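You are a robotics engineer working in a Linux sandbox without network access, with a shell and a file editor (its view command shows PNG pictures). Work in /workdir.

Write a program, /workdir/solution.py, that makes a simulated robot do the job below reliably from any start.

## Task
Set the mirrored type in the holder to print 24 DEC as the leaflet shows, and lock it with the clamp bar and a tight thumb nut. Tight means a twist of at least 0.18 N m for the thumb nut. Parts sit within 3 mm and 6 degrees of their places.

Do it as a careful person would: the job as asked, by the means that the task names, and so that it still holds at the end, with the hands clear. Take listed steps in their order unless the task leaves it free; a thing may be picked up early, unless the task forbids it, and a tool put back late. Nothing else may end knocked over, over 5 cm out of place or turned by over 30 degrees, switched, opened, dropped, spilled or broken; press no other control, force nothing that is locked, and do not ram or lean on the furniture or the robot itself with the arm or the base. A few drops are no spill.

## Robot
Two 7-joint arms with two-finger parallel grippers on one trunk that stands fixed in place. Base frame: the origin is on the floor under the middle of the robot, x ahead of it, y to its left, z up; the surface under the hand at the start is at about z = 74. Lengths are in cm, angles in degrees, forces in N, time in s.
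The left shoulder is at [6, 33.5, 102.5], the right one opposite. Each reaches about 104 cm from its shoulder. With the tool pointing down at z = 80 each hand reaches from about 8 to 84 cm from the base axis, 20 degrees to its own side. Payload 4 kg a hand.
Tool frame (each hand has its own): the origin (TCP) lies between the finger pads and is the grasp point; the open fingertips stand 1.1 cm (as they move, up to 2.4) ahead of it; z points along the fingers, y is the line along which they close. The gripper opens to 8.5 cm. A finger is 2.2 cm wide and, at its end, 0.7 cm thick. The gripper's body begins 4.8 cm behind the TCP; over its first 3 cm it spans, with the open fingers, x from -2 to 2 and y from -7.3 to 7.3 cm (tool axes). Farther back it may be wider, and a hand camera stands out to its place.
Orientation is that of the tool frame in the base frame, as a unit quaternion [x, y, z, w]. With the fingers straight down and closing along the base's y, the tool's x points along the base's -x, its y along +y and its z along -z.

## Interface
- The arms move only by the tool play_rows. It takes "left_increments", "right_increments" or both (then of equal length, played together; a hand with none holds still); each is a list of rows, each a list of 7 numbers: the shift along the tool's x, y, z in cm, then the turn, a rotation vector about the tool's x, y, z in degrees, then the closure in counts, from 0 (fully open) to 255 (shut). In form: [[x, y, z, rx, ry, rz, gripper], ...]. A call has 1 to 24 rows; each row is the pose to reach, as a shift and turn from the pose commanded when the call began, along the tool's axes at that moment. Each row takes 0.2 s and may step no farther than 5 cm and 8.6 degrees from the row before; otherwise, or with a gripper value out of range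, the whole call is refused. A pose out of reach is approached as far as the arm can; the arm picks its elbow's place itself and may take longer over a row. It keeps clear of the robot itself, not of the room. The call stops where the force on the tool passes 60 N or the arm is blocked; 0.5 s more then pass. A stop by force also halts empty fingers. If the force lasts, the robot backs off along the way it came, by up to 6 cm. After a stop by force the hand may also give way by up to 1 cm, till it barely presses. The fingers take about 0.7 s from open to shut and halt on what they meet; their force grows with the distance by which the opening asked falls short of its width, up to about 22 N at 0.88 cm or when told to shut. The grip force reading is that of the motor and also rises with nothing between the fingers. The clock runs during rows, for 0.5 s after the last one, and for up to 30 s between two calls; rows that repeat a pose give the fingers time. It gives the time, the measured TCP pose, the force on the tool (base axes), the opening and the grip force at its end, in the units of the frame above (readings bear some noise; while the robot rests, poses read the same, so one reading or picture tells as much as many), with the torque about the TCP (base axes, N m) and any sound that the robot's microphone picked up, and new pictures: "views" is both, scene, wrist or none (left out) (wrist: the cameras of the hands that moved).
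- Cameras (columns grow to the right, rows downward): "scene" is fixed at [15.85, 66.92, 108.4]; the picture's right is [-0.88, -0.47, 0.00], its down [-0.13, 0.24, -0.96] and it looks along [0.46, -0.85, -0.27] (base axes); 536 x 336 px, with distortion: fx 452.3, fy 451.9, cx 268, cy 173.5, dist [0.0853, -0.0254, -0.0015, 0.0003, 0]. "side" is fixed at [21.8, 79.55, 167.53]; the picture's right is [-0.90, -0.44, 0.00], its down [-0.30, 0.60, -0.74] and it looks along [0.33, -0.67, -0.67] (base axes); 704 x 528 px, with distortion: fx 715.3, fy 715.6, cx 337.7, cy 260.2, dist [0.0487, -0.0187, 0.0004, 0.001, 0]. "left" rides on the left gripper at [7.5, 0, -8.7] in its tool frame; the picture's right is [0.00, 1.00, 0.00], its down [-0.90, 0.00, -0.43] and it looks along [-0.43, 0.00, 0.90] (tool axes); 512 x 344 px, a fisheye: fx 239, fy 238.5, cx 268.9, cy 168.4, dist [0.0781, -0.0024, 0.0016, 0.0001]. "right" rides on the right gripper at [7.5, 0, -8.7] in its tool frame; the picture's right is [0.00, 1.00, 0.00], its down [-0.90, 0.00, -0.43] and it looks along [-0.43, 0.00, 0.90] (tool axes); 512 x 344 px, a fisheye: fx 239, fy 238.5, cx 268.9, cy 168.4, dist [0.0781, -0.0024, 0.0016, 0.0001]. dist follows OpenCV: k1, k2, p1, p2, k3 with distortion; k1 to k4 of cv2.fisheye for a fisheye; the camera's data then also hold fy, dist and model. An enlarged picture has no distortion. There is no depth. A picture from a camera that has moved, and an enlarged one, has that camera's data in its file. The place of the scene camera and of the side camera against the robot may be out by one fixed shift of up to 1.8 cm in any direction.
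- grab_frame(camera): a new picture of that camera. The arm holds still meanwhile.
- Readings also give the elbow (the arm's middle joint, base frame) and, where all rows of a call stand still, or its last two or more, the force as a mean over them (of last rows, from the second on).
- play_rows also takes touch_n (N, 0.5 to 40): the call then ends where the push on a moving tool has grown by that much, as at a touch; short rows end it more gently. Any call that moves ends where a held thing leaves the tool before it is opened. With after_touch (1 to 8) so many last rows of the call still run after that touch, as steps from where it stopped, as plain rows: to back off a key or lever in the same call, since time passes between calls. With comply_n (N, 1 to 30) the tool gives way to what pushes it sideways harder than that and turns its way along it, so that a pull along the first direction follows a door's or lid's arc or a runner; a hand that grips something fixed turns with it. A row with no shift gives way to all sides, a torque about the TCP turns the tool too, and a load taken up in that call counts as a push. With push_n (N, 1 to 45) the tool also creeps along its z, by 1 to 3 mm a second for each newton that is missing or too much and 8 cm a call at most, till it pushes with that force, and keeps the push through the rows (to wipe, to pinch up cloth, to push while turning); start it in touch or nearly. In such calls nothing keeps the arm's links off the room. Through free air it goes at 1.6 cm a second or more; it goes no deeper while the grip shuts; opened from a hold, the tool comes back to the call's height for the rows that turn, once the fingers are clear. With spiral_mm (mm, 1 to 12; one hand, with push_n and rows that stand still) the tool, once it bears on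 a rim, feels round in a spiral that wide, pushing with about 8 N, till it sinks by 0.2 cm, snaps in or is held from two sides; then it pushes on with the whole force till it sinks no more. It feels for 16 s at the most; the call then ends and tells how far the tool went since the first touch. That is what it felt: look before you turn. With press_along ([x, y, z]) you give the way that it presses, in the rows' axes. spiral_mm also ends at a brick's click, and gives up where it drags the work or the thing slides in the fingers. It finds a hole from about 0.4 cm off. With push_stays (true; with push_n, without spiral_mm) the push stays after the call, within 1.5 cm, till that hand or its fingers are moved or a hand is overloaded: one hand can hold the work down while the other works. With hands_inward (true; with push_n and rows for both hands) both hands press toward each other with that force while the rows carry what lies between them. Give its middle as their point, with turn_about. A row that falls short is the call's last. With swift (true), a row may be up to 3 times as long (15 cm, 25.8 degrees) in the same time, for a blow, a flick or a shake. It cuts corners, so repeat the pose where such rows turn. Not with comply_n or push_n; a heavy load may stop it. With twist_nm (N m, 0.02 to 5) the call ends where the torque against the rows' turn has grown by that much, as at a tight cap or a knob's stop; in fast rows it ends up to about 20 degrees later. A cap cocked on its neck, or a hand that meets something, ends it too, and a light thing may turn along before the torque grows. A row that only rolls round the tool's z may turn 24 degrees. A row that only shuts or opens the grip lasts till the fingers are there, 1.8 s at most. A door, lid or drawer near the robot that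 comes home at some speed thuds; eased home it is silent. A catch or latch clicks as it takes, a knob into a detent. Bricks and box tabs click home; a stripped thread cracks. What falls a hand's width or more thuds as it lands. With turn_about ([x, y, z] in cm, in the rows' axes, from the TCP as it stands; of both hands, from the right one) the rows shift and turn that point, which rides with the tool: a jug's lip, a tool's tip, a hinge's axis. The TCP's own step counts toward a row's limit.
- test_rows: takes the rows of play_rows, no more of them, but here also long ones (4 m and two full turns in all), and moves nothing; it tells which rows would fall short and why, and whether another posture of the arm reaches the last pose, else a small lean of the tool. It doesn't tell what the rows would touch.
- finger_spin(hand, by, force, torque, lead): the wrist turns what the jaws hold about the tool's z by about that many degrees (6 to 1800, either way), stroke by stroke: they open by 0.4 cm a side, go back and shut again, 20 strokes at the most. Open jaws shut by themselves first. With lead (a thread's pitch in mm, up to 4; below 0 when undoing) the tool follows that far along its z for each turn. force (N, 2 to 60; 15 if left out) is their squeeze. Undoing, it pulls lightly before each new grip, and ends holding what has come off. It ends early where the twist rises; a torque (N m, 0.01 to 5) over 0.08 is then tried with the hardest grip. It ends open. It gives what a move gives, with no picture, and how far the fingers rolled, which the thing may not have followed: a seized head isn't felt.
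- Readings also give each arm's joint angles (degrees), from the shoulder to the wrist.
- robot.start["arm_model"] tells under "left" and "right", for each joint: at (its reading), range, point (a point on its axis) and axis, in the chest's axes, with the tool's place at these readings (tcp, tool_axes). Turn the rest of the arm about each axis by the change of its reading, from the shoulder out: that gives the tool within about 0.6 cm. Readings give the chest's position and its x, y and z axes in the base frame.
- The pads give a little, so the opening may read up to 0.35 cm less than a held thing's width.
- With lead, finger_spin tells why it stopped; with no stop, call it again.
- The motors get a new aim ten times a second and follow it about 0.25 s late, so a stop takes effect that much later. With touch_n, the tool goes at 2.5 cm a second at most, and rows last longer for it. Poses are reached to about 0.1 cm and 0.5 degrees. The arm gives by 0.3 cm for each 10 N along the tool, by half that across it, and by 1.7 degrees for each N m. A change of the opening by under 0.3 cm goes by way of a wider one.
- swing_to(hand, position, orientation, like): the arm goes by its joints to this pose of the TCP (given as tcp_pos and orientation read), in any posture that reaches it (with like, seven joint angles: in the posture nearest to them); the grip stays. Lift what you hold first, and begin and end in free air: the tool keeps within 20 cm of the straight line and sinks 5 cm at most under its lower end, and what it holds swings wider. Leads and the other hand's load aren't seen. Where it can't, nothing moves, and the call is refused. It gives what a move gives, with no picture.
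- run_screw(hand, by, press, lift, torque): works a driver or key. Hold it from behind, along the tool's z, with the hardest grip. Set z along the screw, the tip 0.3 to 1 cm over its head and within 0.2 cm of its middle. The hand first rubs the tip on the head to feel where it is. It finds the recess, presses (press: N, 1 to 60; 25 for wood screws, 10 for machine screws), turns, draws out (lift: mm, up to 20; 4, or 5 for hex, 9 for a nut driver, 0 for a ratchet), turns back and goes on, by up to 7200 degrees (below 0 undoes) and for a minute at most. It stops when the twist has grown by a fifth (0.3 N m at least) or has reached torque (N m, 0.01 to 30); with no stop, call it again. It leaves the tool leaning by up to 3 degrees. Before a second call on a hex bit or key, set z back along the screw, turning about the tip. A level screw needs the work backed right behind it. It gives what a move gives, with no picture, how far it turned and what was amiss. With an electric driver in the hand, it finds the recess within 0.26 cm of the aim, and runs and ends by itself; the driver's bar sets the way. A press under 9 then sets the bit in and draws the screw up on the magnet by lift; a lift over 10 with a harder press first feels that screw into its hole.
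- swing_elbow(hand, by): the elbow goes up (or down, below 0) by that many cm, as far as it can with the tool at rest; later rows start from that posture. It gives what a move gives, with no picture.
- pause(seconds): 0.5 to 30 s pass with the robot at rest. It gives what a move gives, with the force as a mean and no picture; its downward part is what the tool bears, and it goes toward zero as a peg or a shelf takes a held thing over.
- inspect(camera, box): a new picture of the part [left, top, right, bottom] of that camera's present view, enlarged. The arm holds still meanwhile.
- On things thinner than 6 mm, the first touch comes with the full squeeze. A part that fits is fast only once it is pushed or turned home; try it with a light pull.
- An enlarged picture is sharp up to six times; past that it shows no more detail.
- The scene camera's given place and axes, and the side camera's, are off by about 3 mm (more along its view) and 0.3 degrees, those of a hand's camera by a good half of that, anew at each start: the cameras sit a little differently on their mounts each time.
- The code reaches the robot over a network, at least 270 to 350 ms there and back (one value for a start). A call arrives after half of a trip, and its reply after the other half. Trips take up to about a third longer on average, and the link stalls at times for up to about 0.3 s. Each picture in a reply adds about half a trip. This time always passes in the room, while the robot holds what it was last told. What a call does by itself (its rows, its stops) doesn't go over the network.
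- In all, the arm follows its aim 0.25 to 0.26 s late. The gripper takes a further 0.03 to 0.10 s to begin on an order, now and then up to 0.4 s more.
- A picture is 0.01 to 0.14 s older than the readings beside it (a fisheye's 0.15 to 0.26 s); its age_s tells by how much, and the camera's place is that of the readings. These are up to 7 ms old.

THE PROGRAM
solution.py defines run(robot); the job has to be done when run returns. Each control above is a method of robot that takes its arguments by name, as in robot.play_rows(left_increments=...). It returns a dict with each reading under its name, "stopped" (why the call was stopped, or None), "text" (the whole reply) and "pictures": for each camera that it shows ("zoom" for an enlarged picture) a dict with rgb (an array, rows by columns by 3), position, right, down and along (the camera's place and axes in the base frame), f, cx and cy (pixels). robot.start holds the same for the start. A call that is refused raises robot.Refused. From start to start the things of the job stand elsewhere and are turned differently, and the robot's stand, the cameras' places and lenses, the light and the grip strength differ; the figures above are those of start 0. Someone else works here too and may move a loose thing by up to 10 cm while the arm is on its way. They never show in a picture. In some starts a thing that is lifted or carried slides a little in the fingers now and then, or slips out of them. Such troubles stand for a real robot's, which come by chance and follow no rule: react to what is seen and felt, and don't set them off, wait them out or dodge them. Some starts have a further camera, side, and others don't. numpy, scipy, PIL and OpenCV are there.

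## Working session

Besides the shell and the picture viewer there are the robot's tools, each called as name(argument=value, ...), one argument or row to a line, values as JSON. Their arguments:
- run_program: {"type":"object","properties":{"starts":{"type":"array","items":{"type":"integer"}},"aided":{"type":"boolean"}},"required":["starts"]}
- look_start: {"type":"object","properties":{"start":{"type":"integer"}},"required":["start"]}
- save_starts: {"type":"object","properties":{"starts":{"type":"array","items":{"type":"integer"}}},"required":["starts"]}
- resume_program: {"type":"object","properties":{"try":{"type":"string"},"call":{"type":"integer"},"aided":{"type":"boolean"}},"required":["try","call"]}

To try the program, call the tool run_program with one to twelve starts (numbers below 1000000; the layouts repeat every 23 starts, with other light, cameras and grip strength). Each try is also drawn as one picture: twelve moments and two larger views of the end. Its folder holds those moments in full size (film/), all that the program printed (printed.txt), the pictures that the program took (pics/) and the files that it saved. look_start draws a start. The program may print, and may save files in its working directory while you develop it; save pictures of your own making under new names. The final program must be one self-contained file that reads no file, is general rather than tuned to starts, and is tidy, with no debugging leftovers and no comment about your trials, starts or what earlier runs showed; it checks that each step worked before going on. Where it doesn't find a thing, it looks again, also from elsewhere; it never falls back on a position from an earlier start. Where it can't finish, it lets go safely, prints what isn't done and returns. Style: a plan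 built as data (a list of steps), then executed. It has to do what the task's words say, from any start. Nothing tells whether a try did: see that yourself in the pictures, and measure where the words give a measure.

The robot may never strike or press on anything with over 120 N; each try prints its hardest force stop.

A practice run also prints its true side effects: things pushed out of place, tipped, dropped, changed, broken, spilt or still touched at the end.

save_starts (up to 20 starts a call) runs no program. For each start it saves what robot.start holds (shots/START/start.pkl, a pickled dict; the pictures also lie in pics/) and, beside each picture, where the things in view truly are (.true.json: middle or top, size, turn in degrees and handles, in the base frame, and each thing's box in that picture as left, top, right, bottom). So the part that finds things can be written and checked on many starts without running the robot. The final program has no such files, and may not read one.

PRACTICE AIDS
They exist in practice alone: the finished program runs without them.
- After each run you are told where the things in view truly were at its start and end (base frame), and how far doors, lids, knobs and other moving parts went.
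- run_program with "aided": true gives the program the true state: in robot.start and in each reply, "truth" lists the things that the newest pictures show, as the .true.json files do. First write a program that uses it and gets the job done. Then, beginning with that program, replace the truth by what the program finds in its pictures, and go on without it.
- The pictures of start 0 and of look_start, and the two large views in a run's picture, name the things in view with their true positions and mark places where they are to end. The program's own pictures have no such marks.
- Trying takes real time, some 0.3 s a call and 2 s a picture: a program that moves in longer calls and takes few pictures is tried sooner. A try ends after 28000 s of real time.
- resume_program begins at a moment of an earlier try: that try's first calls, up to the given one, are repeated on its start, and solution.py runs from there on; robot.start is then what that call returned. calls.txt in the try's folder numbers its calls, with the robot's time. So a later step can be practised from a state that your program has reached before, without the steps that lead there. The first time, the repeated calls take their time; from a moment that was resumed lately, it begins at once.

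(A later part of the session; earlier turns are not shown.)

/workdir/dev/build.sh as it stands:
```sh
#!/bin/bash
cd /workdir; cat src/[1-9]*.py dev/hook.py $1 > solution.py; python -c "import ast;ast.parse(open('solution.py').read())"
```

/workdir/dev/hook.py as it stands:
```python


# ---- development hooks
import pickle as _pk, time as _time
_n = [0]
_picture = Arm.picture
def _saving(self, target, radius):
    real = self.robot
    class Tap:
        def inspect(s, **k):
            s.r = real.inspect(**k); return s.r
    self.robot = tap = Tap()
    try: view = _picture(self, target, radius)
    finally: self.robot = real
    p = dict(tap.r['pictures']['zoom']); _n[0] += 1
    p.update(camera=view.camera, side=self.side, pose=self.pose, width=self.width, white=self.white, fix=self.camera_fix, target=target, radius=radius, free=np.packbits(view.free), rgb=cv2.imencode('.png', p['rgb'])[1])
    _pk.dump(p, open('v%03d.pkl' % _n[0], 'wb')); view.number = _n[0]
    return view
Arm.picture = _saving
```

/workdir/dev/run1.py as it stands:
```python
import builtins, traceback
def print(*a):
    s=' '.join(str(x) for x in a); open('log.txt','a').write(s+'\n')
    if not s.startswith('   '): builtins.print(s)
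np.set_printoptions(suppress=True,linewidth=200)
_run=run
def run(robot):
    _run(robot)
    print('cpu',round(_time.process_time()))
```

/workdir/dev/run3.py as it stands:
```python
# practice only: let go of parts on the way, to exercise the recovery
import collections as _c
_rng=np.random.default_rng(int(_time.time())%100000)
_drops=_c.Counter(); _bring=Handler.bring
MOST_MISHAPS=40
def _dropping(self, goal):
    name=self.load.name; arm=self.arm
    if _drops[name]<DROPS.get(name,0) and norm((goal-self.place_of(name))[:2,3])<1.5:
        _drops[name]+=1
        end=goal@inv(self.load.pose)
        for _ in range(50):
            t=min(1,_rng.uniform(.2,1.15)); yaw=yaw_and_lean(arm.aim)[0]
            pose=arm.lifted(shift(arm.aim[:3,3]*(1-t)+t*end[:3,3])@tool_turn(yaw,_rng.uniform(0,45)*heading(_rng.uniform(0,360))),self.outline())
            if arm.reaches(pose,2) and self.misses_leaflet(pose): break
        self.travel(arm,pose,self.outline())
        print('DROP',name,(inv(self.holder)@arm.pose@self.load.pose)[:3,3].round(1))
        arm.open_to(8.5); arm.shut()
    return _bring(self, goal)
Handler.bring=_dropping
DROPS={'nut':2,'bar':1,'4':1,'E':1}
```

run_program(
  starts=[46,49,51,56],
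)

```text
start 46: the program ran to its end; ended at 1125 s after 538 calls; force stops 0; side effects: none; picture: runs/025_start46/film.png
truly, at the start (base frame, cm): letter c block middle [68.1, 12.4, 75.5], turned -170.0 degrees; letter d block middle [47.1, 17.6, 75.5], turned -71.0 degrees; letter e block middle [50.8, 2.2, 75.5], turned 38.0 degrees; figure two block middle [61.5, -13.7, 76.1], turned 80.0 degrees; blank spacer middle [51.7, -11.6, 75.5], turned -132.0 degrees; figure four block middle [42.3, -14.7, 75.5], turned 86.0 degrees; clamp bar middle [74.0, -17.4, 74.5], turned 96.0 degrees; thumb nut middle [74.5, 5.9, 75.3], turned 170.0 degrees; letter a block middle [55.3, 21.5, 76.1], turned -88.0 degrees; letter n block middle [55.3, 33.5, 76.1], turned -87.0 degrees; figure five block middle [55.3, -16.5, 76.1], turned -87.0 degrees; figure six block middle [61.9, -25.5, 76.1], turned -85.0 degrees
truly, at the end (base frame, cm): letter c block middle [58.8, 7.9, 77.1], turned -90.0 degrees; letter d block middle [58.8, 3.5, 77.1], turned -90.0 degrees; letter e block middle [58.8, 5.7, 77.1], turned -90.0 degrees; figure two block middle [58.8, -3.1, 77.1], turned -90.0 degrees; blank spacer middle [58.8, 1.3, 76.8], turned -90.0 degrees; figure four block middle [58.8, -0.9, 77.1], turned -90.0 degrees; clamp bar middle [61.7, 2.5, 77.1], turned 90.0 degrees; thumb nut middle [61.7, 2.5, 79.0], turned 179.0 degrees; letter n block middle [55.3, 33.5, 76.1], turned -87.0 degrees; letter a block middle [55.3, 21.5, 76.1], turned -88.0 degrees; figure six block middle [61.9, -25.5, 76.1], turned -85.0 degrees; figure five block middle [55.3, -16.5, 76.1], turned -87.0 degrees
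DROP 4 [ 15.2 -20.8   6.5]
Could not set the 4 in the holder: 4 slipped out of the fingers.
DROP E [-0.1 -6.4  6.8]
Could not set the E in the holder: E slipped out of the fingers.
DROP bar [4.6 4.  7.5]
Could not lay on the clamp bar: bar slipped out of the fingers.
DROP nut [1.1 0.2 6.3]
Could not tighten the thumb nut: nut slipped out of the fingers.
DROP nut [  2.4 -11.    6.1]
Could not tighten the thumb nut: nut slipped out of the fingers.
Done: the type is set and locked.
cpu 103

start 49: the program ran to its end; ended at 1063 s after 484 calls; force stops 0; side effects: none; picture: runs/025_start49/film.png
truly, at the start (base frame, cm): letter c block middle [78.0, 20.7, 75.5], turned 145.0 degrees; letter d block middle [71.4, 31.5, 75.9], turned -95.0 degrees; letter e block middle [43.1, 9.7, 75.5], turned 77.0 degrees; figure two block middle [54.3, -3.7, 75.5], turned -124.0 degrees; blank spacer middle [53.3, 2.5, 75.2], turned -165.0 degrees; figure four block middle [53.4, 11.4, 75.5], turned -103.0 degrees; clamp bar middle [76.4, 9.6, 74.5], turned -60.0 degrees; thumb nut middle [61.5, -7.4, 75.3], turned 168.0 degrees; figure five block middle [60.3, -16.5, 76.1], turned -87.0 degrees; figure six block middle [66.9, -25.5, 76.1], turned -85.0 degrees; letter a block middle [60.3, 21.5, 76.1], turned -88.0 degrees; letter n block middle [60.3, 33.5, 76.1], turned -87.0 degrees
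truly, at the end (base frame, cm): letter c block middle [63.8, 8.0, 77.1], turned -90.0 degrees; letter d block middle [63.8, 3.6, 77.1], turned -90.0 degrees; letter e block middle [63.8, 5.8, 77.1], turned -90.0 degrees; figure two block middle [63.8, -3.1, 77.1], turned -90.0 degrees; blank spacer middle [63.8, 1.4, 76.8], turned -90.0 degrees; figure four block middle [63.8, -0.9, 77.1], turned -90.0 degrees; clamp bar middle [66.7, 2.5, 77.1], turned -90.0 degrees; thumb nut middle [66.7, 2.5, 79.0], turned 123.0 degrees; letter n block middle [60.3, 33.5, 76.1], turned -87.0 degrees; letter a block middle [60.3, 21.5, 76.1], turned -88.0 degrees; figure six block middle [66.9, -25.5, 76.1], turned -85.0 degrees; figure five block middle [60.3, -16.5, 76.1], turned -87.0 degrees
DROP 4 [ 0.9 -4.1  7.2]
Could not set the 4 in the holder: 4 slipped out of the fingers.
DROP E [-4.8 -4.5  7.1]
Could not set the E in the holder: E slipped out of the fingers.
DROP bar [-2.6  6.2  9.7]
Could not lay on the clamp bar: bar slipped out of the fingers.
DROP nut [ 0.4 -0.1  6.2]
Could not tighten the thumb nut: nut slipped out of the fingers.
Done: the type is set and locked.
cpu 91

start 51: the program ran to its end; ended at 1497 s after 651 calls; force stops 0; side effects: none; picture: runs/025_start51/film.png
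truly, at the start (base frame, cm): letter c block middle [71.5, 8.7, 75.5], turned 147.0 degrees; letter d block middle [79.3, 16.4, 75.5], turned 168.0 degrees; letter e block middle [44.7, 0.0, 75.5], turned 140.0 degrees; figure two block middle [46.4, -30.9, 75.5], turned 94.0 degrees; blank spacer middle [50.6, 6.0, 75.2], turned -160.0 degrees; figure four block middle [73.4, -7.4, 75.5], turned -73.0 degrees; clamp bar middle [78.1, 3.9, 74.5], turned 102.0 degrees; thumb nut middle [57.3, -38.8, 75.3], turned 15.0 degrees; letter a block middle [60.3, 16.5, 76.1], turned -88.0 degrees; letter n block middle [60.3, 28.5, 76.1], turned -87.0 degrees; figure five block middle [60.3, -21.5, 76.1], turned -87.0 degrees; figure six block middle [66.9, -30.5, 76.1], turned -85.0 degrees
truly, at the end (base frame, cm): letter c block middle [63.9, 2.9, 77.1], turned -90.0 degrees; letter d block middle [63.8, -1.5, 77.1], turned -90.0 degrees; letter e block middle [63.8, 0.7, 77.1], turned -90.0 degrees; figure two block middle [63.8, -8.1, 77.1], turned -90.0 degrees; blank spacer middle [63.8, -3.7, 76.8], turned -90.0 degrees; figure four block middle [63.8, -5.9, 77.1], turned -90.0 degrees; clamp bar middle [66.7, -2.5, 77.1], turned 90.0 degrees; thumb nut middle [66.7, -2.5, 79.0], turned 89.0 degrees; letter n block middle [60.3, 28.5, 76.1], turned -87.0 degrees; figure five block middle [60.3, -21.5, 76.1], turned -87.0 degrees; figure six block middle [66.9, -30.5, 76.1], turned -85.0 degrees; letter a block middle [60.3, 16.5, 76.1], turned -88.0 degrees
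DROP 4 [ 0.9 -3.7  6.6]
Could not set the 4 in the holder: 4 slipped out of the fingers.
DROP E [-3.8 -4.4  6.9]
Could not set the E in the holder: E slipped out of the fingers.
DROP bar [ -1.5 -15.1   6.3]
Could not lay on the clamp bar: bar slipped out of the fingers.
DROP nut [ 4.2 -1.6  6.2]
Could not tighten the thumb nut: nut slipped out of the fingers.
DROP nut [ -2.4 -11.4   6.2]
Could not tighten the thumb nut: nut slipped out of the fingers.
Done: the type is set and locked.
cpu 160

start 56: the program ran to its end; ended at 1130 s after 514 calls; force stops 0; side effects: none; picture: runs/025_start56/film.png
truly, at the start (base frame, cm): letter c block middle [69.7, 29.1, 75.5], turned -83.0 degrees; letter d block middle [73.4, 15.9, 75.5], turned 122.0 degrees; letter e block middle [77.8, 36.7, 75.5], turned -71.0 degrees; figure two block middle [67.8, -28.6, 75.5], turned 168.0 degrees; blank spacer middle [50.5, -18.4, 75.8], turned -8.0 degrees; figure four block middle [45.2, -1.4, 75.5], turned -36.0 degrees; clamp bar middle [70.9, 3.7, 74.5], turned -35.0 degrees; thumb nut middle [67.1, -14.5, 75.3], turned 134.0 degrees; letter n block middle [55.3, 33.5, 76.1], turned -87.0 degrees; letter a block middle [55.3, 21.5, 76.1], turned -88.0 degrees; figure five block middle [55.3, -16.5, 76.1], turned -87.0 degrees; figure six block middle [61.9, -25.5, 76.1], turned -85.0 degrees; leaflet middle [89.6, -3.2, 87.3], turned -92.0 degrees
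truly, at the end (base frame, cm): letter c block middle [58.8, 7.9, 77.1], turned -90.0 degrees; letter d block middle [58.8, 3.5, 77.1], turned -90.0 degrees; letter e block middle [58.8, 5.7, 77.1], turned -90.0 degrees; figure two block middle [58.8, -3.1, 77.1], turned -90.0 degrees; blank spacer middle [58.8, 1.3, 76.8], turned -90.0 degrees; figure four block middle [58.8, -0.9, 77.1], turned -90.0 degrees; clamp bar middle [61.7, 2.5, 77.1], turned -90.0 degrees; thumb nut middle [61.7, 2.5, 79.0], turned 92.0 degrees; letter n block middle [55.3, 33.5, 76.1], turned -87.0 degrees; letter a block middle [55.3, 21.5, 76.1], turned -88.0 degrees; figure six block middle [61.9, -25.5, 76.1], turned -85.0 degrees; figure five block middle [55.3, -16.5, 76.1], turned -87.0 degrees
DROP 4 [  5.1 -13.4   6.6]
Could not set the 4 in the holder: 4 slipped out of the fingers.
DROP E [-18.1   7.3   6.5]
Could not set the E in the holder: E slipped out of the fingers.
Could not set the E in the holder: the left arm stopped on its way: stopped in row 6 (left hand): the held thing left the tool; the commanded pose is now the measured one.
DROP bar [1.2 4.  9. ]
Could not lay on the clamp bar: bar slipped out of the fingers.
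DROP nut [0.2 0.1 6. ]
Could not tighten the thumb nut: nut slipped out of the fingers.
Done: the type is set and locked.
cpu 94
```

```bash
cd /workdir; for s in 56 51; do echo == $s; grep -v -e glyph -e settle -e feed -e firm/ -e 'in hand' -e shut runs/025_start$s/log.txt | cut -c1-170 | awk '/DROP/{f=1} f' | head -120; done
```

```text
== 56
DROP 4 [  5.1 -13.4   6.6]
Could not set the 4 in the holder: 4 slipped out of the fingers.
   seen 51 unread block [53.2 -2.3 75.1] 0.89 1.0
   seen 52 unread block [53.2 -2.2 75.1] 0.8 1.0
   seat 2 53 [-0.   -0.    0.01] [-0.   0.3  0.4] miss 0.02 q 0.84 1.0
   measure 4 55 [53.26 -2.17 75.09] moved [-0.03  0.03 -0.03] [-0.  3.  0.] q 0.82 1.0
   measure 4 58 [53.28 -2.17 75.15] moved [ 0.01 -0.    0.06] [-0. -1. -0.] q 0.84 1.0
   pick 4 right stage tool [2.29 0.   2.35] lean 90 cost 8 open 3.0 yaw -154 [57. 49. 49. -8.] 0.5
   measure 4 62 [46.99 -0.04 75.13] moved [-0.02 -0.02 -0.05] [-0.  0. -0.] q 0.81 1.0
   pick 4 right stage tool [1.65 0.   3.55] lean 58 cost 14 open 4.4 yaw -94 [67. 89. 72. 30.] 0.5
   measure 4 66 [47.11 -0.1  75.55] moved [-0.   -0.07  0.06] [-0.  0.  0.] q 0.88 1.0
   pick 4 right final tool [-0.25  0.    3.69] lean 0 cost 2 open 4.4 yaw -63 [53. 44. 44. 77.] 0.5
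   seat 4 71 [-0.02  0.01  0.07] [0.1 0.5 0.1] miss 0.09 q 0.87 1.0
   measure spacer 73 [ 50.49 -18.34  75.76] moved [ 0.18 -0.19  0.33] [ 0.  0. -0.] q 0.83 1.0
   pick spacer right final tool [-0.25  0.    3.69] lean 0 cost 2 open 4.4 yaw 172 [ 47.  38.  38. -25.] 0.5
   seat spacer 78 [-0.1  -0.    0.01] [0.2 0.1 0.1] miss 0.1 q 0.92 0.47
   measure D 80 [73.41 15.89 75.5 ] moved [-0.09  0.09 -0.  ] [0. 0. 0.] q 0.92 1.0
   pick D left final tool [-0.25  0.    3.69] lean 0 cost 2 open 4.4 yaw 122 [ 71.  77.  77. -44.] 0.5
   seat D 85 [-0.02  0.09 -0.03] [ 0.   0.2 -0.1] miss 0.09 q 0.89 1.0
   measure E 87 [77.84 36.76 75.65] moved [-0.03  0.11  0.15] [ 0. -0.  0.] q 0.85 1.0
   pick E left final tool [-0.25  0.    3.69] lean 0 cost 2 open 4.4 yaw -71 [ 72.  80.  80. 106.] 0.5
DROP E [-18.1   7.3   6.5]
Could not set the E in the holder: E slipped out of the fingers.
   seen 92 E [79.  15.4 75.1] 0.89 1.0
   seat 2 93 [-0.02  0.02 -0.03] [0.1 0.  0.1] miss 0.04 q 0.87 0.47
   seat 4 93 [ 0.    0.03 -0.02] [-0.1 -0.1 -0. ] miss 0.04 q 0.83 0.62
   seat spacer 93 [-0.03  0.05 -0.04] [-0.1  0.1 -0. ] miss 0.05 q 0.83 0.44
   seat D 93 [-0.04  0.07 -0.02] [0.2 0.2 0.1] miss 0.07 q 0.89 1.0
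   measure E 95 [78.87 15.61 75.18] moved [-0.12  0.18  0.07] [-0. -0.  0.] q 0.89 1.0
   measure E 98 [78.83 15.61 75.15] moved [-0.04 -0.   -0.03] [-0.  1.  0.] q 0.86 1.0
   pick E left stage tool [1.65 0.   3.55] lean 58 cost 14 open 4.4 yaw 3 [  58.   19.   15. -126.] 0.5
   measure E 102 [46.94 -0.16 75.43] moved [-0.03 -0.07 -0.04] [ 0.  0. -0.] q 0.91 1.0
   pick E left final tool [-0.25  0.    3.69] lean 0 cost 2 open 4.4 yaw -118 [ 53.  44.  44. 102.] 0.5
Could not set the E in the holder: the left arm stopped on its way: stopped in row 6 (left hand): the held thing left the tool; the commanded pose is now the measured one
   seen 106 E [50.9  1.8 75.5] 0.81 1.0
   seat 2 107 [ 0.02  0.01 -0.04] [ 0.2 -0.   0.1] miss 0.05 q 0.9 0.46
   seat 4 107 [ 0.01  0.05 -0.02] [ 0.4 -0.   0.1] miss 0.05 q 0.84 0.62
   seat spacer 107 [-0.04  0.06  0.01] [ 0.4 -0.1 -0.1] miss 0.06 q 0.9 0.44
   seat D 107 [ 0.01  0.12 -0.07] [ 0.5 -0.   0.1] miss 0.12 q 0.89 1.0
   measure E 109 [50.87  1.77 75.48] moved [-0.02 -0.06 -0.02] [-0.  0.  0.] q 0.91 1.0
   measure E 112 [50.88  1.75 75.53] moved [ 0.   -0.01  0.05] [ 0. -0.  0.] q 0.91 1.0
   pick E left final tool [-0.25  0.    3.69] lean 0 cost 2 open 4.4 yaw -109 [ 55.  47.  47. 105.] 0.5
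   seat E 117 [-0.05  0.03 -0.02] [0.1 0.1 0. ] miss 0.05 q 0.89 1.0
   measure C 119 [69.69 29.06 75.5 ] moved [-0.02  0.02  0.  ] [-0.  0. -0.] q 0.89 1.0
   pick C left final tool [-0.25  0.    3.69] lean 0 cost 2 open 4.4 yaw -83 [ 64.  61.  61. 101.] 0.5
   seat C 125 [-0.07 -0.   -0.  ] [ 0.2  0.5 -0.1] miss 0.07 q 0.92 0.94
   seat 2 127 [-0.02  0.01 -0.  ] [ 0.2 -0.   0.1] miss 0.03 q 0.79 0.48
   seat 4 127 [-0.02  0.03 -0.01] [0.3 0.  0.1] miss 0.03 q 0.78 0.6
   seat spacer 127 [-0.04  0.04 -0.  ] [0.2 0.1 0. ] miss 0.04 q 0.78 0.45
   seat D 127 [-0.03  0.09 -0.03] [ 0.3 -0.  -0. ] miss 0.09 q 0.89 0.57
   seat E 127 [-0.03  0.06 -0.  ] [ 0.3 -0.1 -0. ] miss 0.06 q 0.9 1.0
   seat C 127 [-0.03  0.03 -0.02] [ 0.2 -0.1  0.1] miss 0.03 q 0.83 0.99
   measure bar 129 [70.88  3.66 74.54] moved [-0.   -0.01 -0.06] [ 0. -0. -0.] q 0.94 1.0
   pick bar left final tool [1.2  0.   2.57] lean 0 cost 2 open 5.779999999999999 yaw 145 [ 71.  77.  77. -11.] 0.5
DROP bar [1.2 4.  9. ]
Could not lay on the clamp bar: bar slipped out of the fingers.
   seen 133 bar [69.3  5.1 74.6] 0.98 0.98
   seat 2 134 [ 0.01  0.02 -0.01] [ 0.2 -0.1  0.1] miss 0.02 q 0.75 0.49
   seat 4 134 [-0.    0.04 -0.01] [0.4 0.  0.1] miss 0.04 q 0.78 0.6
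   seat spacer 134 [-0.07  0.05 -0.03] [ 0.3  0.  -0.1] miss 0.07 q 0.85 0.42
   seat D 134 [-0.01  0.1  -0.04] [ 0.4 -0.  -0.1] miss 0.11 q 0.9 0.57
   seat E 134 [-0.01  0.07 -0.02] [ 0.4 -0.1 -0. ] miss 0.07 q 0.89 1.0
   seat C 134 [-0.01  0.04 -0.03] [ 0.2 -0.   0.1] miss 0.05 q 0.85 0.99
   seat 2 136 [-0.    0.01 -0.01] [ 0.2 -0.   0.1] miss 0.02 q 0.73 0.48
   seat 4 136 [-0.01  0.04 -0.01] [0.2 0.  0.1] miss 0.04 q 0.77 0.6
   seat spacer 136 [-0.08  0.05 -0.02] [ 0.1  0.  -0. ] miss 0.08 q 0.82 0.42
   seat D 136 [-0.    0.09 -0.04] [ 0.2  0.  -0. ] miss 0.09 q 0.88 0.57
   seat E 136 [-0.02  0.06  0.  ] [ 0.2 -0.1  0. ] miss 0.06 q 0.9 1.0
   seat C 136 [-0.02  0.04 -0.03] [ 0.2 -0.   0.2] miss 0.04 q 0.85 0.99
   measure bar 138 [69.26  5.18 74.68] moved [-0.05  0.07  0.1 ] [-1. -1.  0.] q 0.81 1.0
   measure bar 141 [69.26  5.17 74.73] moved [-0.   -0.01  0.05] [ 0.  0. -0.] q 0.74 1.0
   pick bar left final tool [1.2  0.   2.57] lean 0 cost 2 open 5.779999999999999 yaw -69 [ 71.  75.  75. 136.] 0.5
   seat bar 145 [-0.07  0.07 -0.02] [-0.1 -0.2 -0.1] miss 0.09 q 0.85 1.0
   measure nut 147 [ 67.1  -14.58  75.35] moved [ 0.09 -0.1   0.  ] [-1.  2. -0.] q 0.8 1.0
   pick nut right final tool [0.   0.   3.53] lean 0 cost 0 open 4.7 yaw -91 [64. 59. 59. 69.] 0.5
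DROP nut [0.2 0.1 6. ]
Could not tighten the thumb nut: nut slipped out of the fingers.
   seen 151 nut [61.7  2.5 79.3] 0.82 1.0
   measure nut 152 [61.63  2.44 79.59] moved [-0.05 -0.02  0.27] [-0. -2. -0.] q 0.79 1.0
   spin 890.0 6 None [-0.02  0.02  8.05]
   spin 900.0 6 None [0.   0.03 7.94]
   spin 398.0 5 the twist at the wrist rose to the torque asked for [-0.06  0.02  7.85]
   spin 1.0 2 the twist at the wrist rose to the torque asked for [-0.06  0.04  7.86]
   seat nut 155 [ 0.05  0.06 -0.01] [-0. -0. -0.] miss 0.06 q 0.74 1.0
Done: the type is set and locked.
cpu 94
== 51
DROP 4 [ 0.9 -3.7  6.6]
Could not set the 4 in the holder: 4 slipped out of the fingers.
   seen 46 unread block [63.9 -3.8 76.9] 0.73 1.0
   seen 47 unread block [64.  -4.1 76.9] 0.66 1.0
   seat 2 48 [-0.    0.06  0.  ] [0.2 0.1 0.3] miss 0.06 q 0.85 1.0
   poor 0.11
   measure 4 50 [63.85 -3.91 77.29] moved [-0.09  0.24  0.43] [  8. 145.  92.] q 0.87 1.0
   measure 4 53 [63.79 -3.91 77.21] moved [-0.07 -0.01 -0.08] [-0. -0.  0.] q 0.96 1.0
   pick 4 left stage tool [-0.14 -1.48 -0.08] lean 135 cost 4.860989092342942 open 4.421093285505729 yaw 50 [ 69.  74.  74. -97.] 1.5
   poor 0.55
   measure 4 57 [53.36 -3.67 75.27] moved [ 0.35 -0.6   0.07] [27.  0. -4.] q 0.95 1.0
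   measure 4 60 [53.36 -3.67 75.27] moved [ 0.   -0.01 -0.  ] [-0. -0. -0.] q 0.91 1.0
   pick 4 right stage tool [ 0.   -2.09  2.41] lean 58 cost 2 open 4.2 yaw -71 [67. 91. 51. 43.] 0.5
   measure 4 64 [52.89 -9.01 75.44] moved [-0.05 -0.01 -0.1 ] [-0.  1.  0.] q 0.9 1.0
   pick 4 right final tool [-0.25  0.    3.69] lean 0 cost 2 open 4.4 yaw -161 [53. 44. 44. -9.] 0.5
   seat 4 69 [ 0.   -0.01 -0.02] [-0.1  0.3  0.1] miss 0.03 q 0.89 1.0
   measure spacer 71 [50.5   6.   75.15] moved [-0.13 -0.03 -0.05] [1. 0. 1.] q 0.85 1.0
   pick spacer right final tool [-0.25  0.    3.69] lean 0 cost 2 open 4.4 yaw -160 [ 61.  57.  57. -21.] 0.5
   seat spacer 76 [-0.02  0.01 -0.01] [ 0.  -0.4 -0. ] miss 0.04 q 0.89 1.0
   measure D 78 [79.22 16.41 75.46] moved [-0.1   0.04 -0.05] [ 0. -0.  0.] q 0.89 1.0
   pick D left final tool [-0.18  0.    3.74] lean 8 cost 4 open 4.4 yaw 168 [72. 71. 71.  1.] 0.5
   seat D 83 [0.03 0.07 0.  ] [0.  0.1 0. ] miss 0.07 q 0.87 1.0
   measure E 85 [44.68  0.08 75.44] moved [-0.07  0.03 -0.06] [ 1.  0. -0.] q 0.89 1.0
   pick E left final tool [-0.25  0.    3.69] lean 0 cost 2 open 4.4 yaw 140 [52. 42. 42.  0.] 0.5
DROP E [-3.8 -4.4  6.9]
Could not set the E in the holder: E slipped out of the fingers.
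   seen 89 unread block [58.8 -2.2 75.4] 0.84 1.0
   seen 90 unread block [58.8 -2.1 75.4] 0.97 1.0
   seat 2 91 [0.   0.06 0.  ] [ 0.1 -0.   0.1] miss 0.06 q 0.83 0.5
   seat 4 91 [0.02 0.01 0.  ] [ 0.6 -0.  -0. ] miss 0.02 q 0.8 1.0
   seat spacer 91 [-0.05  0.01  0.01] [ 0.4 -0.1 -0. ] miss 0.06 q 0.86 1.0
   seat D 91 [-0.03  0.08 -0.  ] [ 0.4  0.2 -0. ] miss 0.08 q 0.88 1.0
   measure E 93 [58.76 -2.12 75.51] moved [-0.03 -0.02  0.18] [-0.  0.  0.] q 0.94 1.0
   measure E 96 [58.76 -2.15 75.41] moved [ 0.   -0.02 -0.09] [ 0. -1.  0.] q 0.9 1.0
   pick E left stage tool [-0.01  0.29 -0.65] lean 179 cost 4.657546315827737 open 5.176175936161355 yaw 160 [64. 61. 61. 14.] 2.3
   measure E 100 [47.02 -0.03 75.58] moved [0.03 0.01 0.17] [ 0.  1. -5.] q 0.9 1.0
   pick E left stage tool [ 0.    1.15 -0.59] lean 150 cost 0 open 4.2 yaw -110 [50. 45. 28. 54.] 0.5
   measure E 104 [49.96 -0.09 75.53] moved [-0.04  0.01  0.01] [1. 1. 0.] q 0.79 1.0
   pick E left stage tool [0.   1.95 2.62] lean 58 cost 0 open 4.2 yaw 66 [ 62.  72.  56. -47.] 0.5
   measure E 108 [46.91  0.05 75.54] moved [-0.02  0.03  0.05] [ 0. -0.  0.] q 0.9 1.0
   pick E left final tool [-0.25  0.    3.69] lean 0 cost 2 open 4.4 yaw 155 [53. 44. 44. 15.] 0.5
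   seat E 113 [-0.04  0.03 -0.02] [ 0.  -0.   0.4] miss 0.06 q 0.93 0.55
   measure C 115 [71.5   8.79 75.49] moved [-0.06  0.07 -0.01] [ 0. -0. -0.] q 0.91 1.0
   pick C left final tool [-0.25  0.    3.69] lean 0 cost 2 open 4.4 yaw 147 [ 71.  77.  77. -13.] 0.5
   seat C 121 [ 0.03  0.07 -0.02] [ 0.3  0.1 -0. ] miss 0.07 q 0.86 0.96
   seat 2 123 [0.01 0.12 0.  ] [0.4 0.1 0. ] miss 0.12 q 0.75 0.56
   seat 4 123 [-0.04  0.    0.01] [-0.2  0.1  0.1] miss 0.04 q 0.65 0.63
   seat spacer 123 [ 0.01  0.04 -0.02] [ 0.3 -0.  -0.2] miss 0.04 q 0.78 1.0
   seat D 123 [0.02 0.13 0.01] [0.6 0.  0.1] miss 0.13 q 0.84 1.0
   seat E 123 [ 0.06  0.06 -0.03] [0.3 0.1 0.2] miss 0.07 q 0.8 1.0
   seat C 123 [ 0.04  0.12 -0.  ] [0.5 0.1 0.2] miss 0.12 q 0.85 0.99
   measure bar 125 [78.08  3.82 74.54] moved [-0.03 -0.04  0.03] [ 1. -0.  0.] q 0.96 1.0
   pick bar left stage tool [-0.27  0.    2.88] lean 24 cost 2 open 5.779999999999999 yaw -77 [ 72.  69.  59. 110.] 0.5
   measure bar 129 [47.05 -0.11 74.35] moved [-0.03  0.04 -0.15] [ 0.  1. -1.] q 0.72 1.0
   pick bar left final tool [0.91 0.   2.71] lean 8 cost 2 open 5.779999999999999 yaw -108 [ 55.  48.  48. 120.] 0.5
DROP bar [ -1.5 -15.1   6.3]
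Could not lay on the clamp bar: bar slipped out of the fingers.
   seen 133 bar [51.5 -0.9 74.6] 0.95 1.0
   seat 2 134 [-0.06  0.05  0.01] [0.3 0.1 0.1] miss 0.07 q 0.9 1.0
   seat 4 134 [-0.07 -0.03 -0.  ] [0.1 0.1 0.1] miss 0.08 q 0.88 1.0
   seat spacer 134 [-0.08 -0.02  0.  ] [0.  0.1 0.1] miss 0.08 q 0.97 1.0
   seat D 134 [-0.07  0.07  0.02] [0.4 0.1 0. ] miss 0.07 q 0.79 0.69
   seat E 134 [-0.08  0.03  0.01] [ 0.4 -0.1 -0. ] miss 0.09 q 0.89 1.0
   seat C 134 [-0.08  0.08 -0.  ] [ 0.4 -0.1 -0. ] miss 0.08 q 0.89 0.57
   seat 2 136 [-0.03  0.07  0.01] [0.3 0.  0.1] miss 0.07 q 0.89 1.0
   seat 4 136 [-0.03 -0.02 -0.  ] [0.  0.1 0.1] miss 0.04 q 0.89 1.0
   seat spacer 136 [-0.04 -0.01 -0.  ] [0.  0.1 0.1] miss 0.05 q 0.92 1.0
   seat D 136 [-0.03  0.08  0.  ] [0.3 0.1 0. ] miss 0.08 q 0.81 0.65
   seat E 136 [0.   0.05 0.01] [0.4 0.  0.1] miss 0.05 q 0.76 0.55
   seat C 136 [-0.04  0.09  0.  ] [ 0.3 -0.1 -0. ] miss 0.09 q 0.87 0.57
   measure bar 138 [51.57 -0.94 74.64] moved [ 0.03 -0.06  0.08] [-0.  1.  0.] q 0.96 1.0
   measure bar 141 [51.59 -0.91 74.6 ] moved [ 0.02  0.02 -0.04] [-0. -0. -0.] q 0.96 1.0
   pick bar left final tool [1.2  0.   2.57] lean 0 cost 2 open 5.779999999999999 yaw 73 [ 58.  50.  50. -69.] 0.5
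   seat bar 145 [-0.05  0.08  0.07] [ 0.  -0.1 -0. ] miss 0.08 q 0.83 0.77
   measure nut 147 [ 57.34 -38.84  75.31] moved [ 0.04 -0.07 -0.05] [ 2. -2.  1.] q 0.8 1.0
   pick nut right final tool [0.   0.   3.53] lean 0 cost 0 open 4.7 yaw -90 [51. 39. 39. 94.] 0.5
DROP nut [ 4.2 -1.6  6.2]
Could not tighten the thumb nut: nut slipped out of the fingers.
   seen 151 nut [71.9 -6.5 75.4] 0.8 1.0
   measure nut 152 [71.9  -6.45 75.38] moved [-0.    0.04  0.02] [ 2. -0. -0.] q 0.71 1.0
   measure nut 155 [71.88 -6.45 75.38] moved [-0.02 -0.   -0.01] [-1. -0.  0.] q 0.7 1.0
   pick nut right stage tool [-1.96  0.    0.09] lean 135 cost 24 open 3.9000000000000004 yaw 105 [ 72.  87.  46. -71.] 0.5
   measure nut 159 [47.03 -0.01 75.4 ] moved [-0.01 -0.    0.07] [-0.  1. -0.] q 0.74 1.0
   pick nut right stage tool [-1.63  0.    3.07] lean 58 cost 6 open 4.7 yaw -74 [63. 77. 61. 39.] 0.5
   measure nut 163 [47.04  0.1  75.3 ] moved [ 0.02  0.07 -0.04] [ 1. -2. -0.] q 0.81 1.0
   pick nut right final tool [0.   0.   3.53] lean 0 cost 0 open 4.7 yaw -45 [54. 46. 46. 98.] 0.5
DROP nut [ -2.4 -11.4   6.2]
Could not tighten the thumb nut: nut slipped out of the fingers.
   seen 167 nut [53.9 -2.1 75.3] 0.74 1.0
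   measure nut 168 [53.99 -2.11 75.35] moved [0.04 0.03 0.  ] [-0.  1. -2.] q 0.8 1.0
   measure nut 171 [53.98 -2.13 75.36] moved [-0.01 -0.03  0.02] [ 0. -1.  1.] q 0.8 1.0
   pick nut left stage tool [1.63 0.   3.07] lean 58 cost 6 open 4.7 yaw 8 [ 49.  31.  13. -64.] 0.5
   measure nut 175 [47.08  0.12 75.33] moved [0.05 0.06 0.  ] [-1. -3. -1.] q 0.82 1.0
   pick nut left final tool [0.   0.   3.53] lean 0 cost 0 open 4.7 yaw 37 [ 53.  42.  42. -98.] 0.5
   spiral [-0.05  0.01  0.03] [0.23 0.67 3.75]
   measure nut 179 [66.62 -2.43 79.59] moved [ 0.    0.01 -0.05] [-1.  3. -0.] q 0.79 1.0
   spin 880.0 6 None [0.02 0.04 7.93]
   spin 900.0 6 None [-0.    0.01  7.65]
   spin 398.0 5 the twist at the wrist rose to the torque asked for [0.02 0.02 7.58]
   spin 1.0 2 the twist at the wrist rose to the torque asked for [0.02 0.03 7.58]
   seat nut 182 [-0.07  0.06 -0.  ] [ 0.  0. -0.] miss 0.07 q 0.71 1.0
Done: the type is set and locked.
cpu 160
```

```bash
cd /workdir; sed -i "s/^DROPS=.*/DROPS={'nut':2,'bar':3,'2':1,'spacer':1,'C':1}; T_RANGE=(.8,1.15); LEAN=20/; s/_rng.uniform(.2,1.15)/_rng.uniform(*T_RANGE)/; s/_rng.uniform(0,45)/_rng.uniform(0,LEAN)/" dev/run3.py; cat dev/run3.py | tail -15; dev/build.sh "dev/run1.py dev/run3.py"
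```

```text
def _dropping(self, goal):
    name=self.load.name; arm=self.arm
    if _drops[name]<DROPS.get(name,0) and norm((goal-self.place_of(name))[:2,3])<1.5:
        _drops[name]+=1
        end=goal@inv(self.load.pose)
        for _ in range(50):
            t=min(1,_rng.uniform(*T_RANGE)); yaw=yaw_and_lean(arm.aim)[0]
            pose=arm.lifted(shift(arm.aim[:3,3]*(1-t)+t*end[:3,3])@tool_turn(yaw,_rng.uniform(0,LEAN)*heading(_rng.uniform(0,360))),self.outline())
            if arm.reaches(pose,2) and self.misses_leaflet(pose): break
        self.travel(arm,pose,self.outline())
        print('DROP',name,(inv(self.holder)@arm.pose@self.load.pose)[:3,3].round(1))
        arm.open_to(8.5); arm.shut()
    return _bring(self, goal)
Handler.bring=_dropping
DROPS={'nut':2,'bar':3,'2':1,'spacer':1,'C':1}; T_RANGE=(.8,1.15); LEAN=20
```

run_program(
  starts=[47,48,52,53],
)

```text
start 47: the program ran to its end; ended at 2858 s after 1251 calls; force stops 0; side effects: none; picture: runs/026_start47/film.png
truly, at the start (base frame, cm): letter c block middle [67.0, 43.4, 75.5], turned 176.0 degrees; letter d block middle [40.8, 29.3, 75.5], turned 154.0 degrees; letter e block middle [73.6, 30.4, 75.5], turned 23.0 degrees; figure two block middle [49.4, 5.7, 75.5], turned 62.0 degrees; blank spacer middle [63.4, -22.8, 75.6], turned 129.0 degrees; figure four block middle [53.6, -21.9, 76.1], turned -127.0 degrees; clamp bar middle [69.5, 17.0, 74.5], turned 134.0 degrees; thumb nut middle [72.8, 5.7, 75.3], turned 4.0 degrees; letter n block middle [55.3, 43.5, 76.1], turned -87.0 degrees; letter a block middle [55.3, 31.5, 76.1], turned -88.0 degrees; figure five block middle [55.3, -6.5, 76.1], turned -87.0 degrees; figure six block middle [61.9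, -15.5, 76.1], turned -85.0 degrees
truly, at the end (base frame, cm): letter c block middle [47.1, 3.1, 75.5], turned -90.0 degrees; letter d block middle [47.0, 12.0, 75.5], turned -90.0 degrees; letter e block middle [44.1, -6.0, 75.5], turned -90.0 degrees; figure two block middle [58.8, 6.9, 77.1], turned -90.0 degrees; blank spacer middle [58.8, 11.3, 76.8], turned -90.0 degrees; figure four block middle [58.8, 9.1, 77.1], turned -90.0 degrees; clamp bar middle [64.4, 9.2, 77.1], turned -4.0 degrees; thumb nut middle [72.8, 5.7, 75.3], turned 4.0 degrees; letter a block middle [55.3, 31.5, 76.1], turned -88.0 degrees; letter n block middle [55.3, 43.5, 76.1], turned -87.0 degrees; figure five block middle [55.3, -6.5, 76.1], turned -87.0 degrees; figure six block middle [61.9, -15.5, 76.1], turned -85.0 degrees; leaflet middle [88.3, 10.9, 87.3], turned -95.0 degrees
DROP 2 [ 5.5 -4.2  6. ]
Could not set the 2 in the holder: 2 slipped out of the fingers.
DROP spacer [ 0.  -2.6  6.6]
Could not set the spacer in the holder: spacer slipped out of the fingers.
DROP C [-5.5 -3.2  5.9]
Could not set the C in the holder: C slipped out of the fingers.
DROP bar [-1.   0.8  6.7]
Could not lay on the clamp bar: bar slipped out of the fingers.
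DROP bar [2.1 1.3 7. ]
Could not lay on the clamp bar: bar slipped out of the fingers.
DROP bar [ 2.1 -0.3  6. ]
Could not lay on the clamp bar: bar slipped out of the fingers.
Could not set the 2 in the holder: the fingers met something on their way to 2.
Could not set the 4 in the holder: 4 is not to be seen.
Could not set the 4 in the holder: 4 is not to be seen.
Could not set the 4 in the holder: 4 is not to be seen.
Could not set the 4 in the holder: 4 is not to be seen.
Could not set the 4 in the holder: 4 is not to be seen.
Could not set the 4 in the holder: 4 is not to be seen.
Not done: set the 4 in the holder; set the spacer in the holder; set the D in the holder; set the E in the holder; set the C in the holder; lay on the clamp bar; tighten the thumb nut; take the left hand clear; take the right hand clear.
cpu 880

start 48: the program ran to its end; ended at 2062 s after 815 calls; force stops 0; side effects: none; picture: runs/026_start48/film.png
truly, at the start (base frame, cm): letter c block middle [54.9, 14.5, 75.5], turned 91.0 degrees; letter d block middle [77.7, 27.0, 75.5], turned 27.0 degrees; letter e block middle [52.9, 7.1, 75.5], turned -157.0 degrees; figure two block middle [62.1, -25.1, 76.1], turned -157.0 degrees; blank spacer middle [62.2, -3.0, 75.4], turned -42.0 degrees; figure four block middle [75.4, -20.9, 75.5], turned -178.0 degrees; clamp bar middle [76.7, 8.4, 74.5], turned 102.0 degrees; thumb nut middle [75.0, -13.3, 75.3], turned 160.0 degrees; figure five block middle [60.3, -11.5, 76.1], turned -87.0 degrees; figure six block middle [66.9, -20.5, 76.1], turned -85.0 degrees; letter n block middle [60.3, 38.5, 76.1], turned -87.0 degrees; letter a block middle [60.3, 26.5, 76.1], turned -88.0 degrees
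truly, at the end (base frame, cm): letter c block middle [63.8, 12.9, 77.1], turned -90.0 degrees; letter d block middle [63.8, 8.5, 77.1], turned -90.0 degrees; letter e block middle [63.8, 10.7, 77.1], turned -90.0 degrees; figure two block middle [63.8, 1.9, 77.1], turned -90.0 degrees; blank spacer middle [63.8, 6.3, 76.8], turned -90.0 degrees; figure four block middle [63.8, 4.1, 77.1], turned -90.0 degrees; clamp bar middle [66.7, 7.5, 77.1], turned -90.0 degrees; thumb nut middle [66.7, 7.5, 79.0], turned 88.0 degrees; letter n block middle [60.3, 38.5, 76.1], turned -87.0 degrees; letter a block middle [60.3, 26.5, 76.1], turned -88.0 degrees; figure six block middle [66.9, -20.5, 76.1], turned -85.0 degrees; figure five block middle [60.3, -11.5, 76.1], turned -87.0 degrees
DROP 2 [ 8.3 -3.4  6.1]
Could not set the 2 in the holder: 2 slipped out of the fingers.
Could not set the 2 in the holder: 2 slipped out of the fingers.
DROP spacer [ 0.4 -2.2  6.2]
Could not set the spacer in the holder: spacer slipped out of the fingers.
Could not set the spacer in the holder: spacer slipped out of the fingers.
DROP C [-6.  -2.9  6.1]
Could not set the C in the holder: C slipped out of the fingers.
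DROP bar [-1.   1.7  8.1]
Could not lay on the clamp bar: bar slipped out of the fingers.
DROP bar [2.5 1.2 6.6]
Could not lay on the clamp bar: bar slipped out of the fingers.
DROP bar [0.2 0.1 5.9]
Could not lay on the clamp bar: bar slipped out of the fingers.
DROP nut [-1.2 -0.2  6.3]
Could not tighten the thumb nut: nut slipped out of the fingers.
DROP nut [ 0.1 -0.5  6.1]
Could not tighten the thumb nut: nut slipped out of the fingers.
Done: the type is set and locked.
cpu 441

start 52: the program ran to its end; ended at 1927 s after 849 calls; force stops 0; side effects: none; picture: runs/026_start52/film.png
truly, at the start (base frame, cm): letter c block middle [63.8, -8.0, 75.5], turned -71.0 degrees; letter d block middle [78.5, 21.9, 75.5], turned -85.0 degrees; letter e block middle [73.5, 1.1, 75.5], turned -75.0 degrees; figure two block middle [52.2, -6.5, 75.5], turned 35.0 degrees; blank spacer middle [73.8, -18.0, 75.2], turned 83.0 degrees; figure four block middle [52.2, -36.8, 75.5], turned -115.0 degrees; clamp bar middle [72.7, 13.7, 74.5], turned -95.0 degrees; thumb nut middle [46.7, 0.8, 75.3], turned 92.0 degrees; figure five block middle [55.3, -16.5, 76.1], turned -87.0 degrees; figure six block middle [61.9, -25.5, 76.1], turned -85.0 degrees; letter a block middle [55.3, 21.5, 76.1], turned -88.0 degrees; letter n block middle [55.3, 33.5, 76.1], turned -87.0 degrees; leaflet middle [87.1, -5.2, 87.3], turned -91.0 degrees
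truly, at the end (base frame, cm): letter c block middle [58.8, 7.9, 77.1], turned -90.0 degrees; letter d block middle [58.8, 3.5, 77.1], turned -90.0 degrees; letter e block middle [58.8, 5.7, 77.1], turned -90.0 degrees; figure two block middle [58.8, -3.1, 77.1], turned -90.0 degrees; blank spacer middle [58.8, 1.3, 76.8], turned -90.0 degrees; figure four block middle [58.8, -0.9, 77.1], turned -90.0 degrees; clamp bar middle [61.7, 2.5, 77.1], turned 90.0 degrees; thumb nut middle [61.7, 2.5, 79.0], turned -33.0 degrees; letter n block middle [55.3, 33.5, 76.1], turned -87.0 degrees; letter a block middle [55.3, 21.5, 76.1], turned -88.0 degrees; figure six block middle [61.9, -25.5, 76.1], turned -85.0 degrees; figure five block middle [55.3, -16.5, 76.1], turned -87.0 degrees
DROP 2 [ 5.7 -3.5  6. ]
Could not set the 2 in the holder: 2 slipped out of the fingers.
Could not set the spacer in the holder: spacer slipped out of the fingers.
DROP spacer [ 0.9 -4.1  6. ]
Could not set the spacer in the holder: spacer slipped out of the fingers.
DROP C [-6.8 -2.2  6.2]
Could not set the C in the holder: C slipped out of the fingers.
Could not lay on the clamp bar: bar slipped out of the fingers.
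DROP bar [ 2.1 -0.3  6.6]
Could not lay on the clamp bar: bar slipped out of the fingers.
DROP bar [2.3 0.8 6.5]
Could not lay on the clamp bar: bar slipped out of the fingers.
Could not lay on the clamp bar: bar slipped out of the fingers.
DROP bar [0.4 0.7 6.2]
Could not lay on the clamp bar: bar slipped out of the fingers.
DROP nut [ 0.5 -0.4  6.2]
Could not tighten the thumb nut: nut slipped out of the fingers.
DROP nut [-0.1 -1.2  5.9]
Could not tighten the thumb nut: nut slipped out of the fingers.
Done: the type is set and locked.
cpu 408

start 53: the program ran to its end; ended at 2677 s after 1119 calls; force stops 0; side effects: none; picture: runs/026_start53/film.png
truly, at the start (base frame, cm): letter c block middle [47.1, 15.9, 75.5], turned 77.0 degrees; letter d block middle [74.6, 12.2, 75.5], turned 29.0 degrees; letter e block middle [65.5, 9.3, 75.5], turned -14.0 degrees; figure two block middle [74.8, -7.1, 75.5], turned 86.0 degrees; blank spacer middle [64.8, -16.6, 75.8], turned 99.0 degrees; figure four block middle [48.1, -2.0, 75.5], turned 149.0 degrees; clamp bar middle [61.7, 15.3, 74.5], turned 5.0 degrees; thumb nut middle [61.6, -33.0, 75.3], turned 12.0 degrees; figure five block middle [55.3, -16.5, 76.1], turned -87.0 degrees; figure six block middle [61.9, -25.5, 76.1], turned -85.0 degrees; letter a block middle [55.3, 21.5, 76.1], turned -88.0 degrees; letter n block middle [55.3, 33.5, 76.1], turned -87.0 degrees
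truly, at the end (base frame, cm): letter c block middle [58.8, 8.1, 77.1], turned -90.0 degrees; letter d block middle [58.9, 3.6, 77.1], turned -90.0 degrees; letter e block middle [58.8, 5.8, 77.1], turned -90.0 degrees; figure two block middle [58.8, -3.1, 77.1], turned -90.0 degrees; blank spacer middle [58.8, 1.3, 76.8], turned -90.0 degrees; figure four block middle [58.8, -0.9, 77.1], turned -90.0 degrees; clamp bar middle [61.7, 2.5, 77.1], turned 90.0 degrees; thumb nut middle [61.7, 2.5, 79.0], turned -88.0 degrees; letter n block middle [55.3, 33.5, 76.1], turned -87.0 degrees; letter a block middle [55.3, 21.5, 76.1], turned -88.0 degrees; figure six block middle [61.9, -25.5, 76.1], turned -85.0 degrees; figure five block middle [54.8, -17.2, 76.1], turned -92.0 degrees
DROP 2 [ 6.3 -1.6  6.4]
Could not set the 2 in the holder: 2 slipped out of the fingers.
DROP spacer [ 0.1 -2.4  6.5]
Could not set the spacer in the holder: spacer slipped out of the fingers.
DROP C [-6.  -3.   6.2]
Could not set the C in the holder: C slipped out of the fingers.
DROP bar [-2.7  0.2  6.8]
Could not lay on the clamp bar: bar slipped out of the fingers.
DROP bar [ 0.3 -0.7  6.2]
Could not lay on the clamp bar: bar slipped out of the fingers.
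Could not set the 4 in the holder: the fingers met something on their way to 4.
DROP bar [ 0.6 -0.8  7.7]
Could not lay on the clamp bar: bar slipped out of the fingers.
DROP nut [-0.2  0.1  5.9]
Could not tighten the thumb nut: nut slipped out of the fingers.
Could not tighten the thumb nut: nut slipped out of the fingers.
DROP nut [-0.2  0.8  6.1]
Could not tighten the thumb nut: nut slipped out of the fingers.
Could not tighten the thumb nut: the left arm stopped on its way: stopped in row 14 (left hand): the held thing left the tool; the commanded pose is now the measured one.
Could not tighten the thumb nut: the right arm stopped on its way: stopped in row 9 (right hand): the held thing left the tool; the commanded pose is now the measured one.
Done: the type is set and locked.
cpu 567
```

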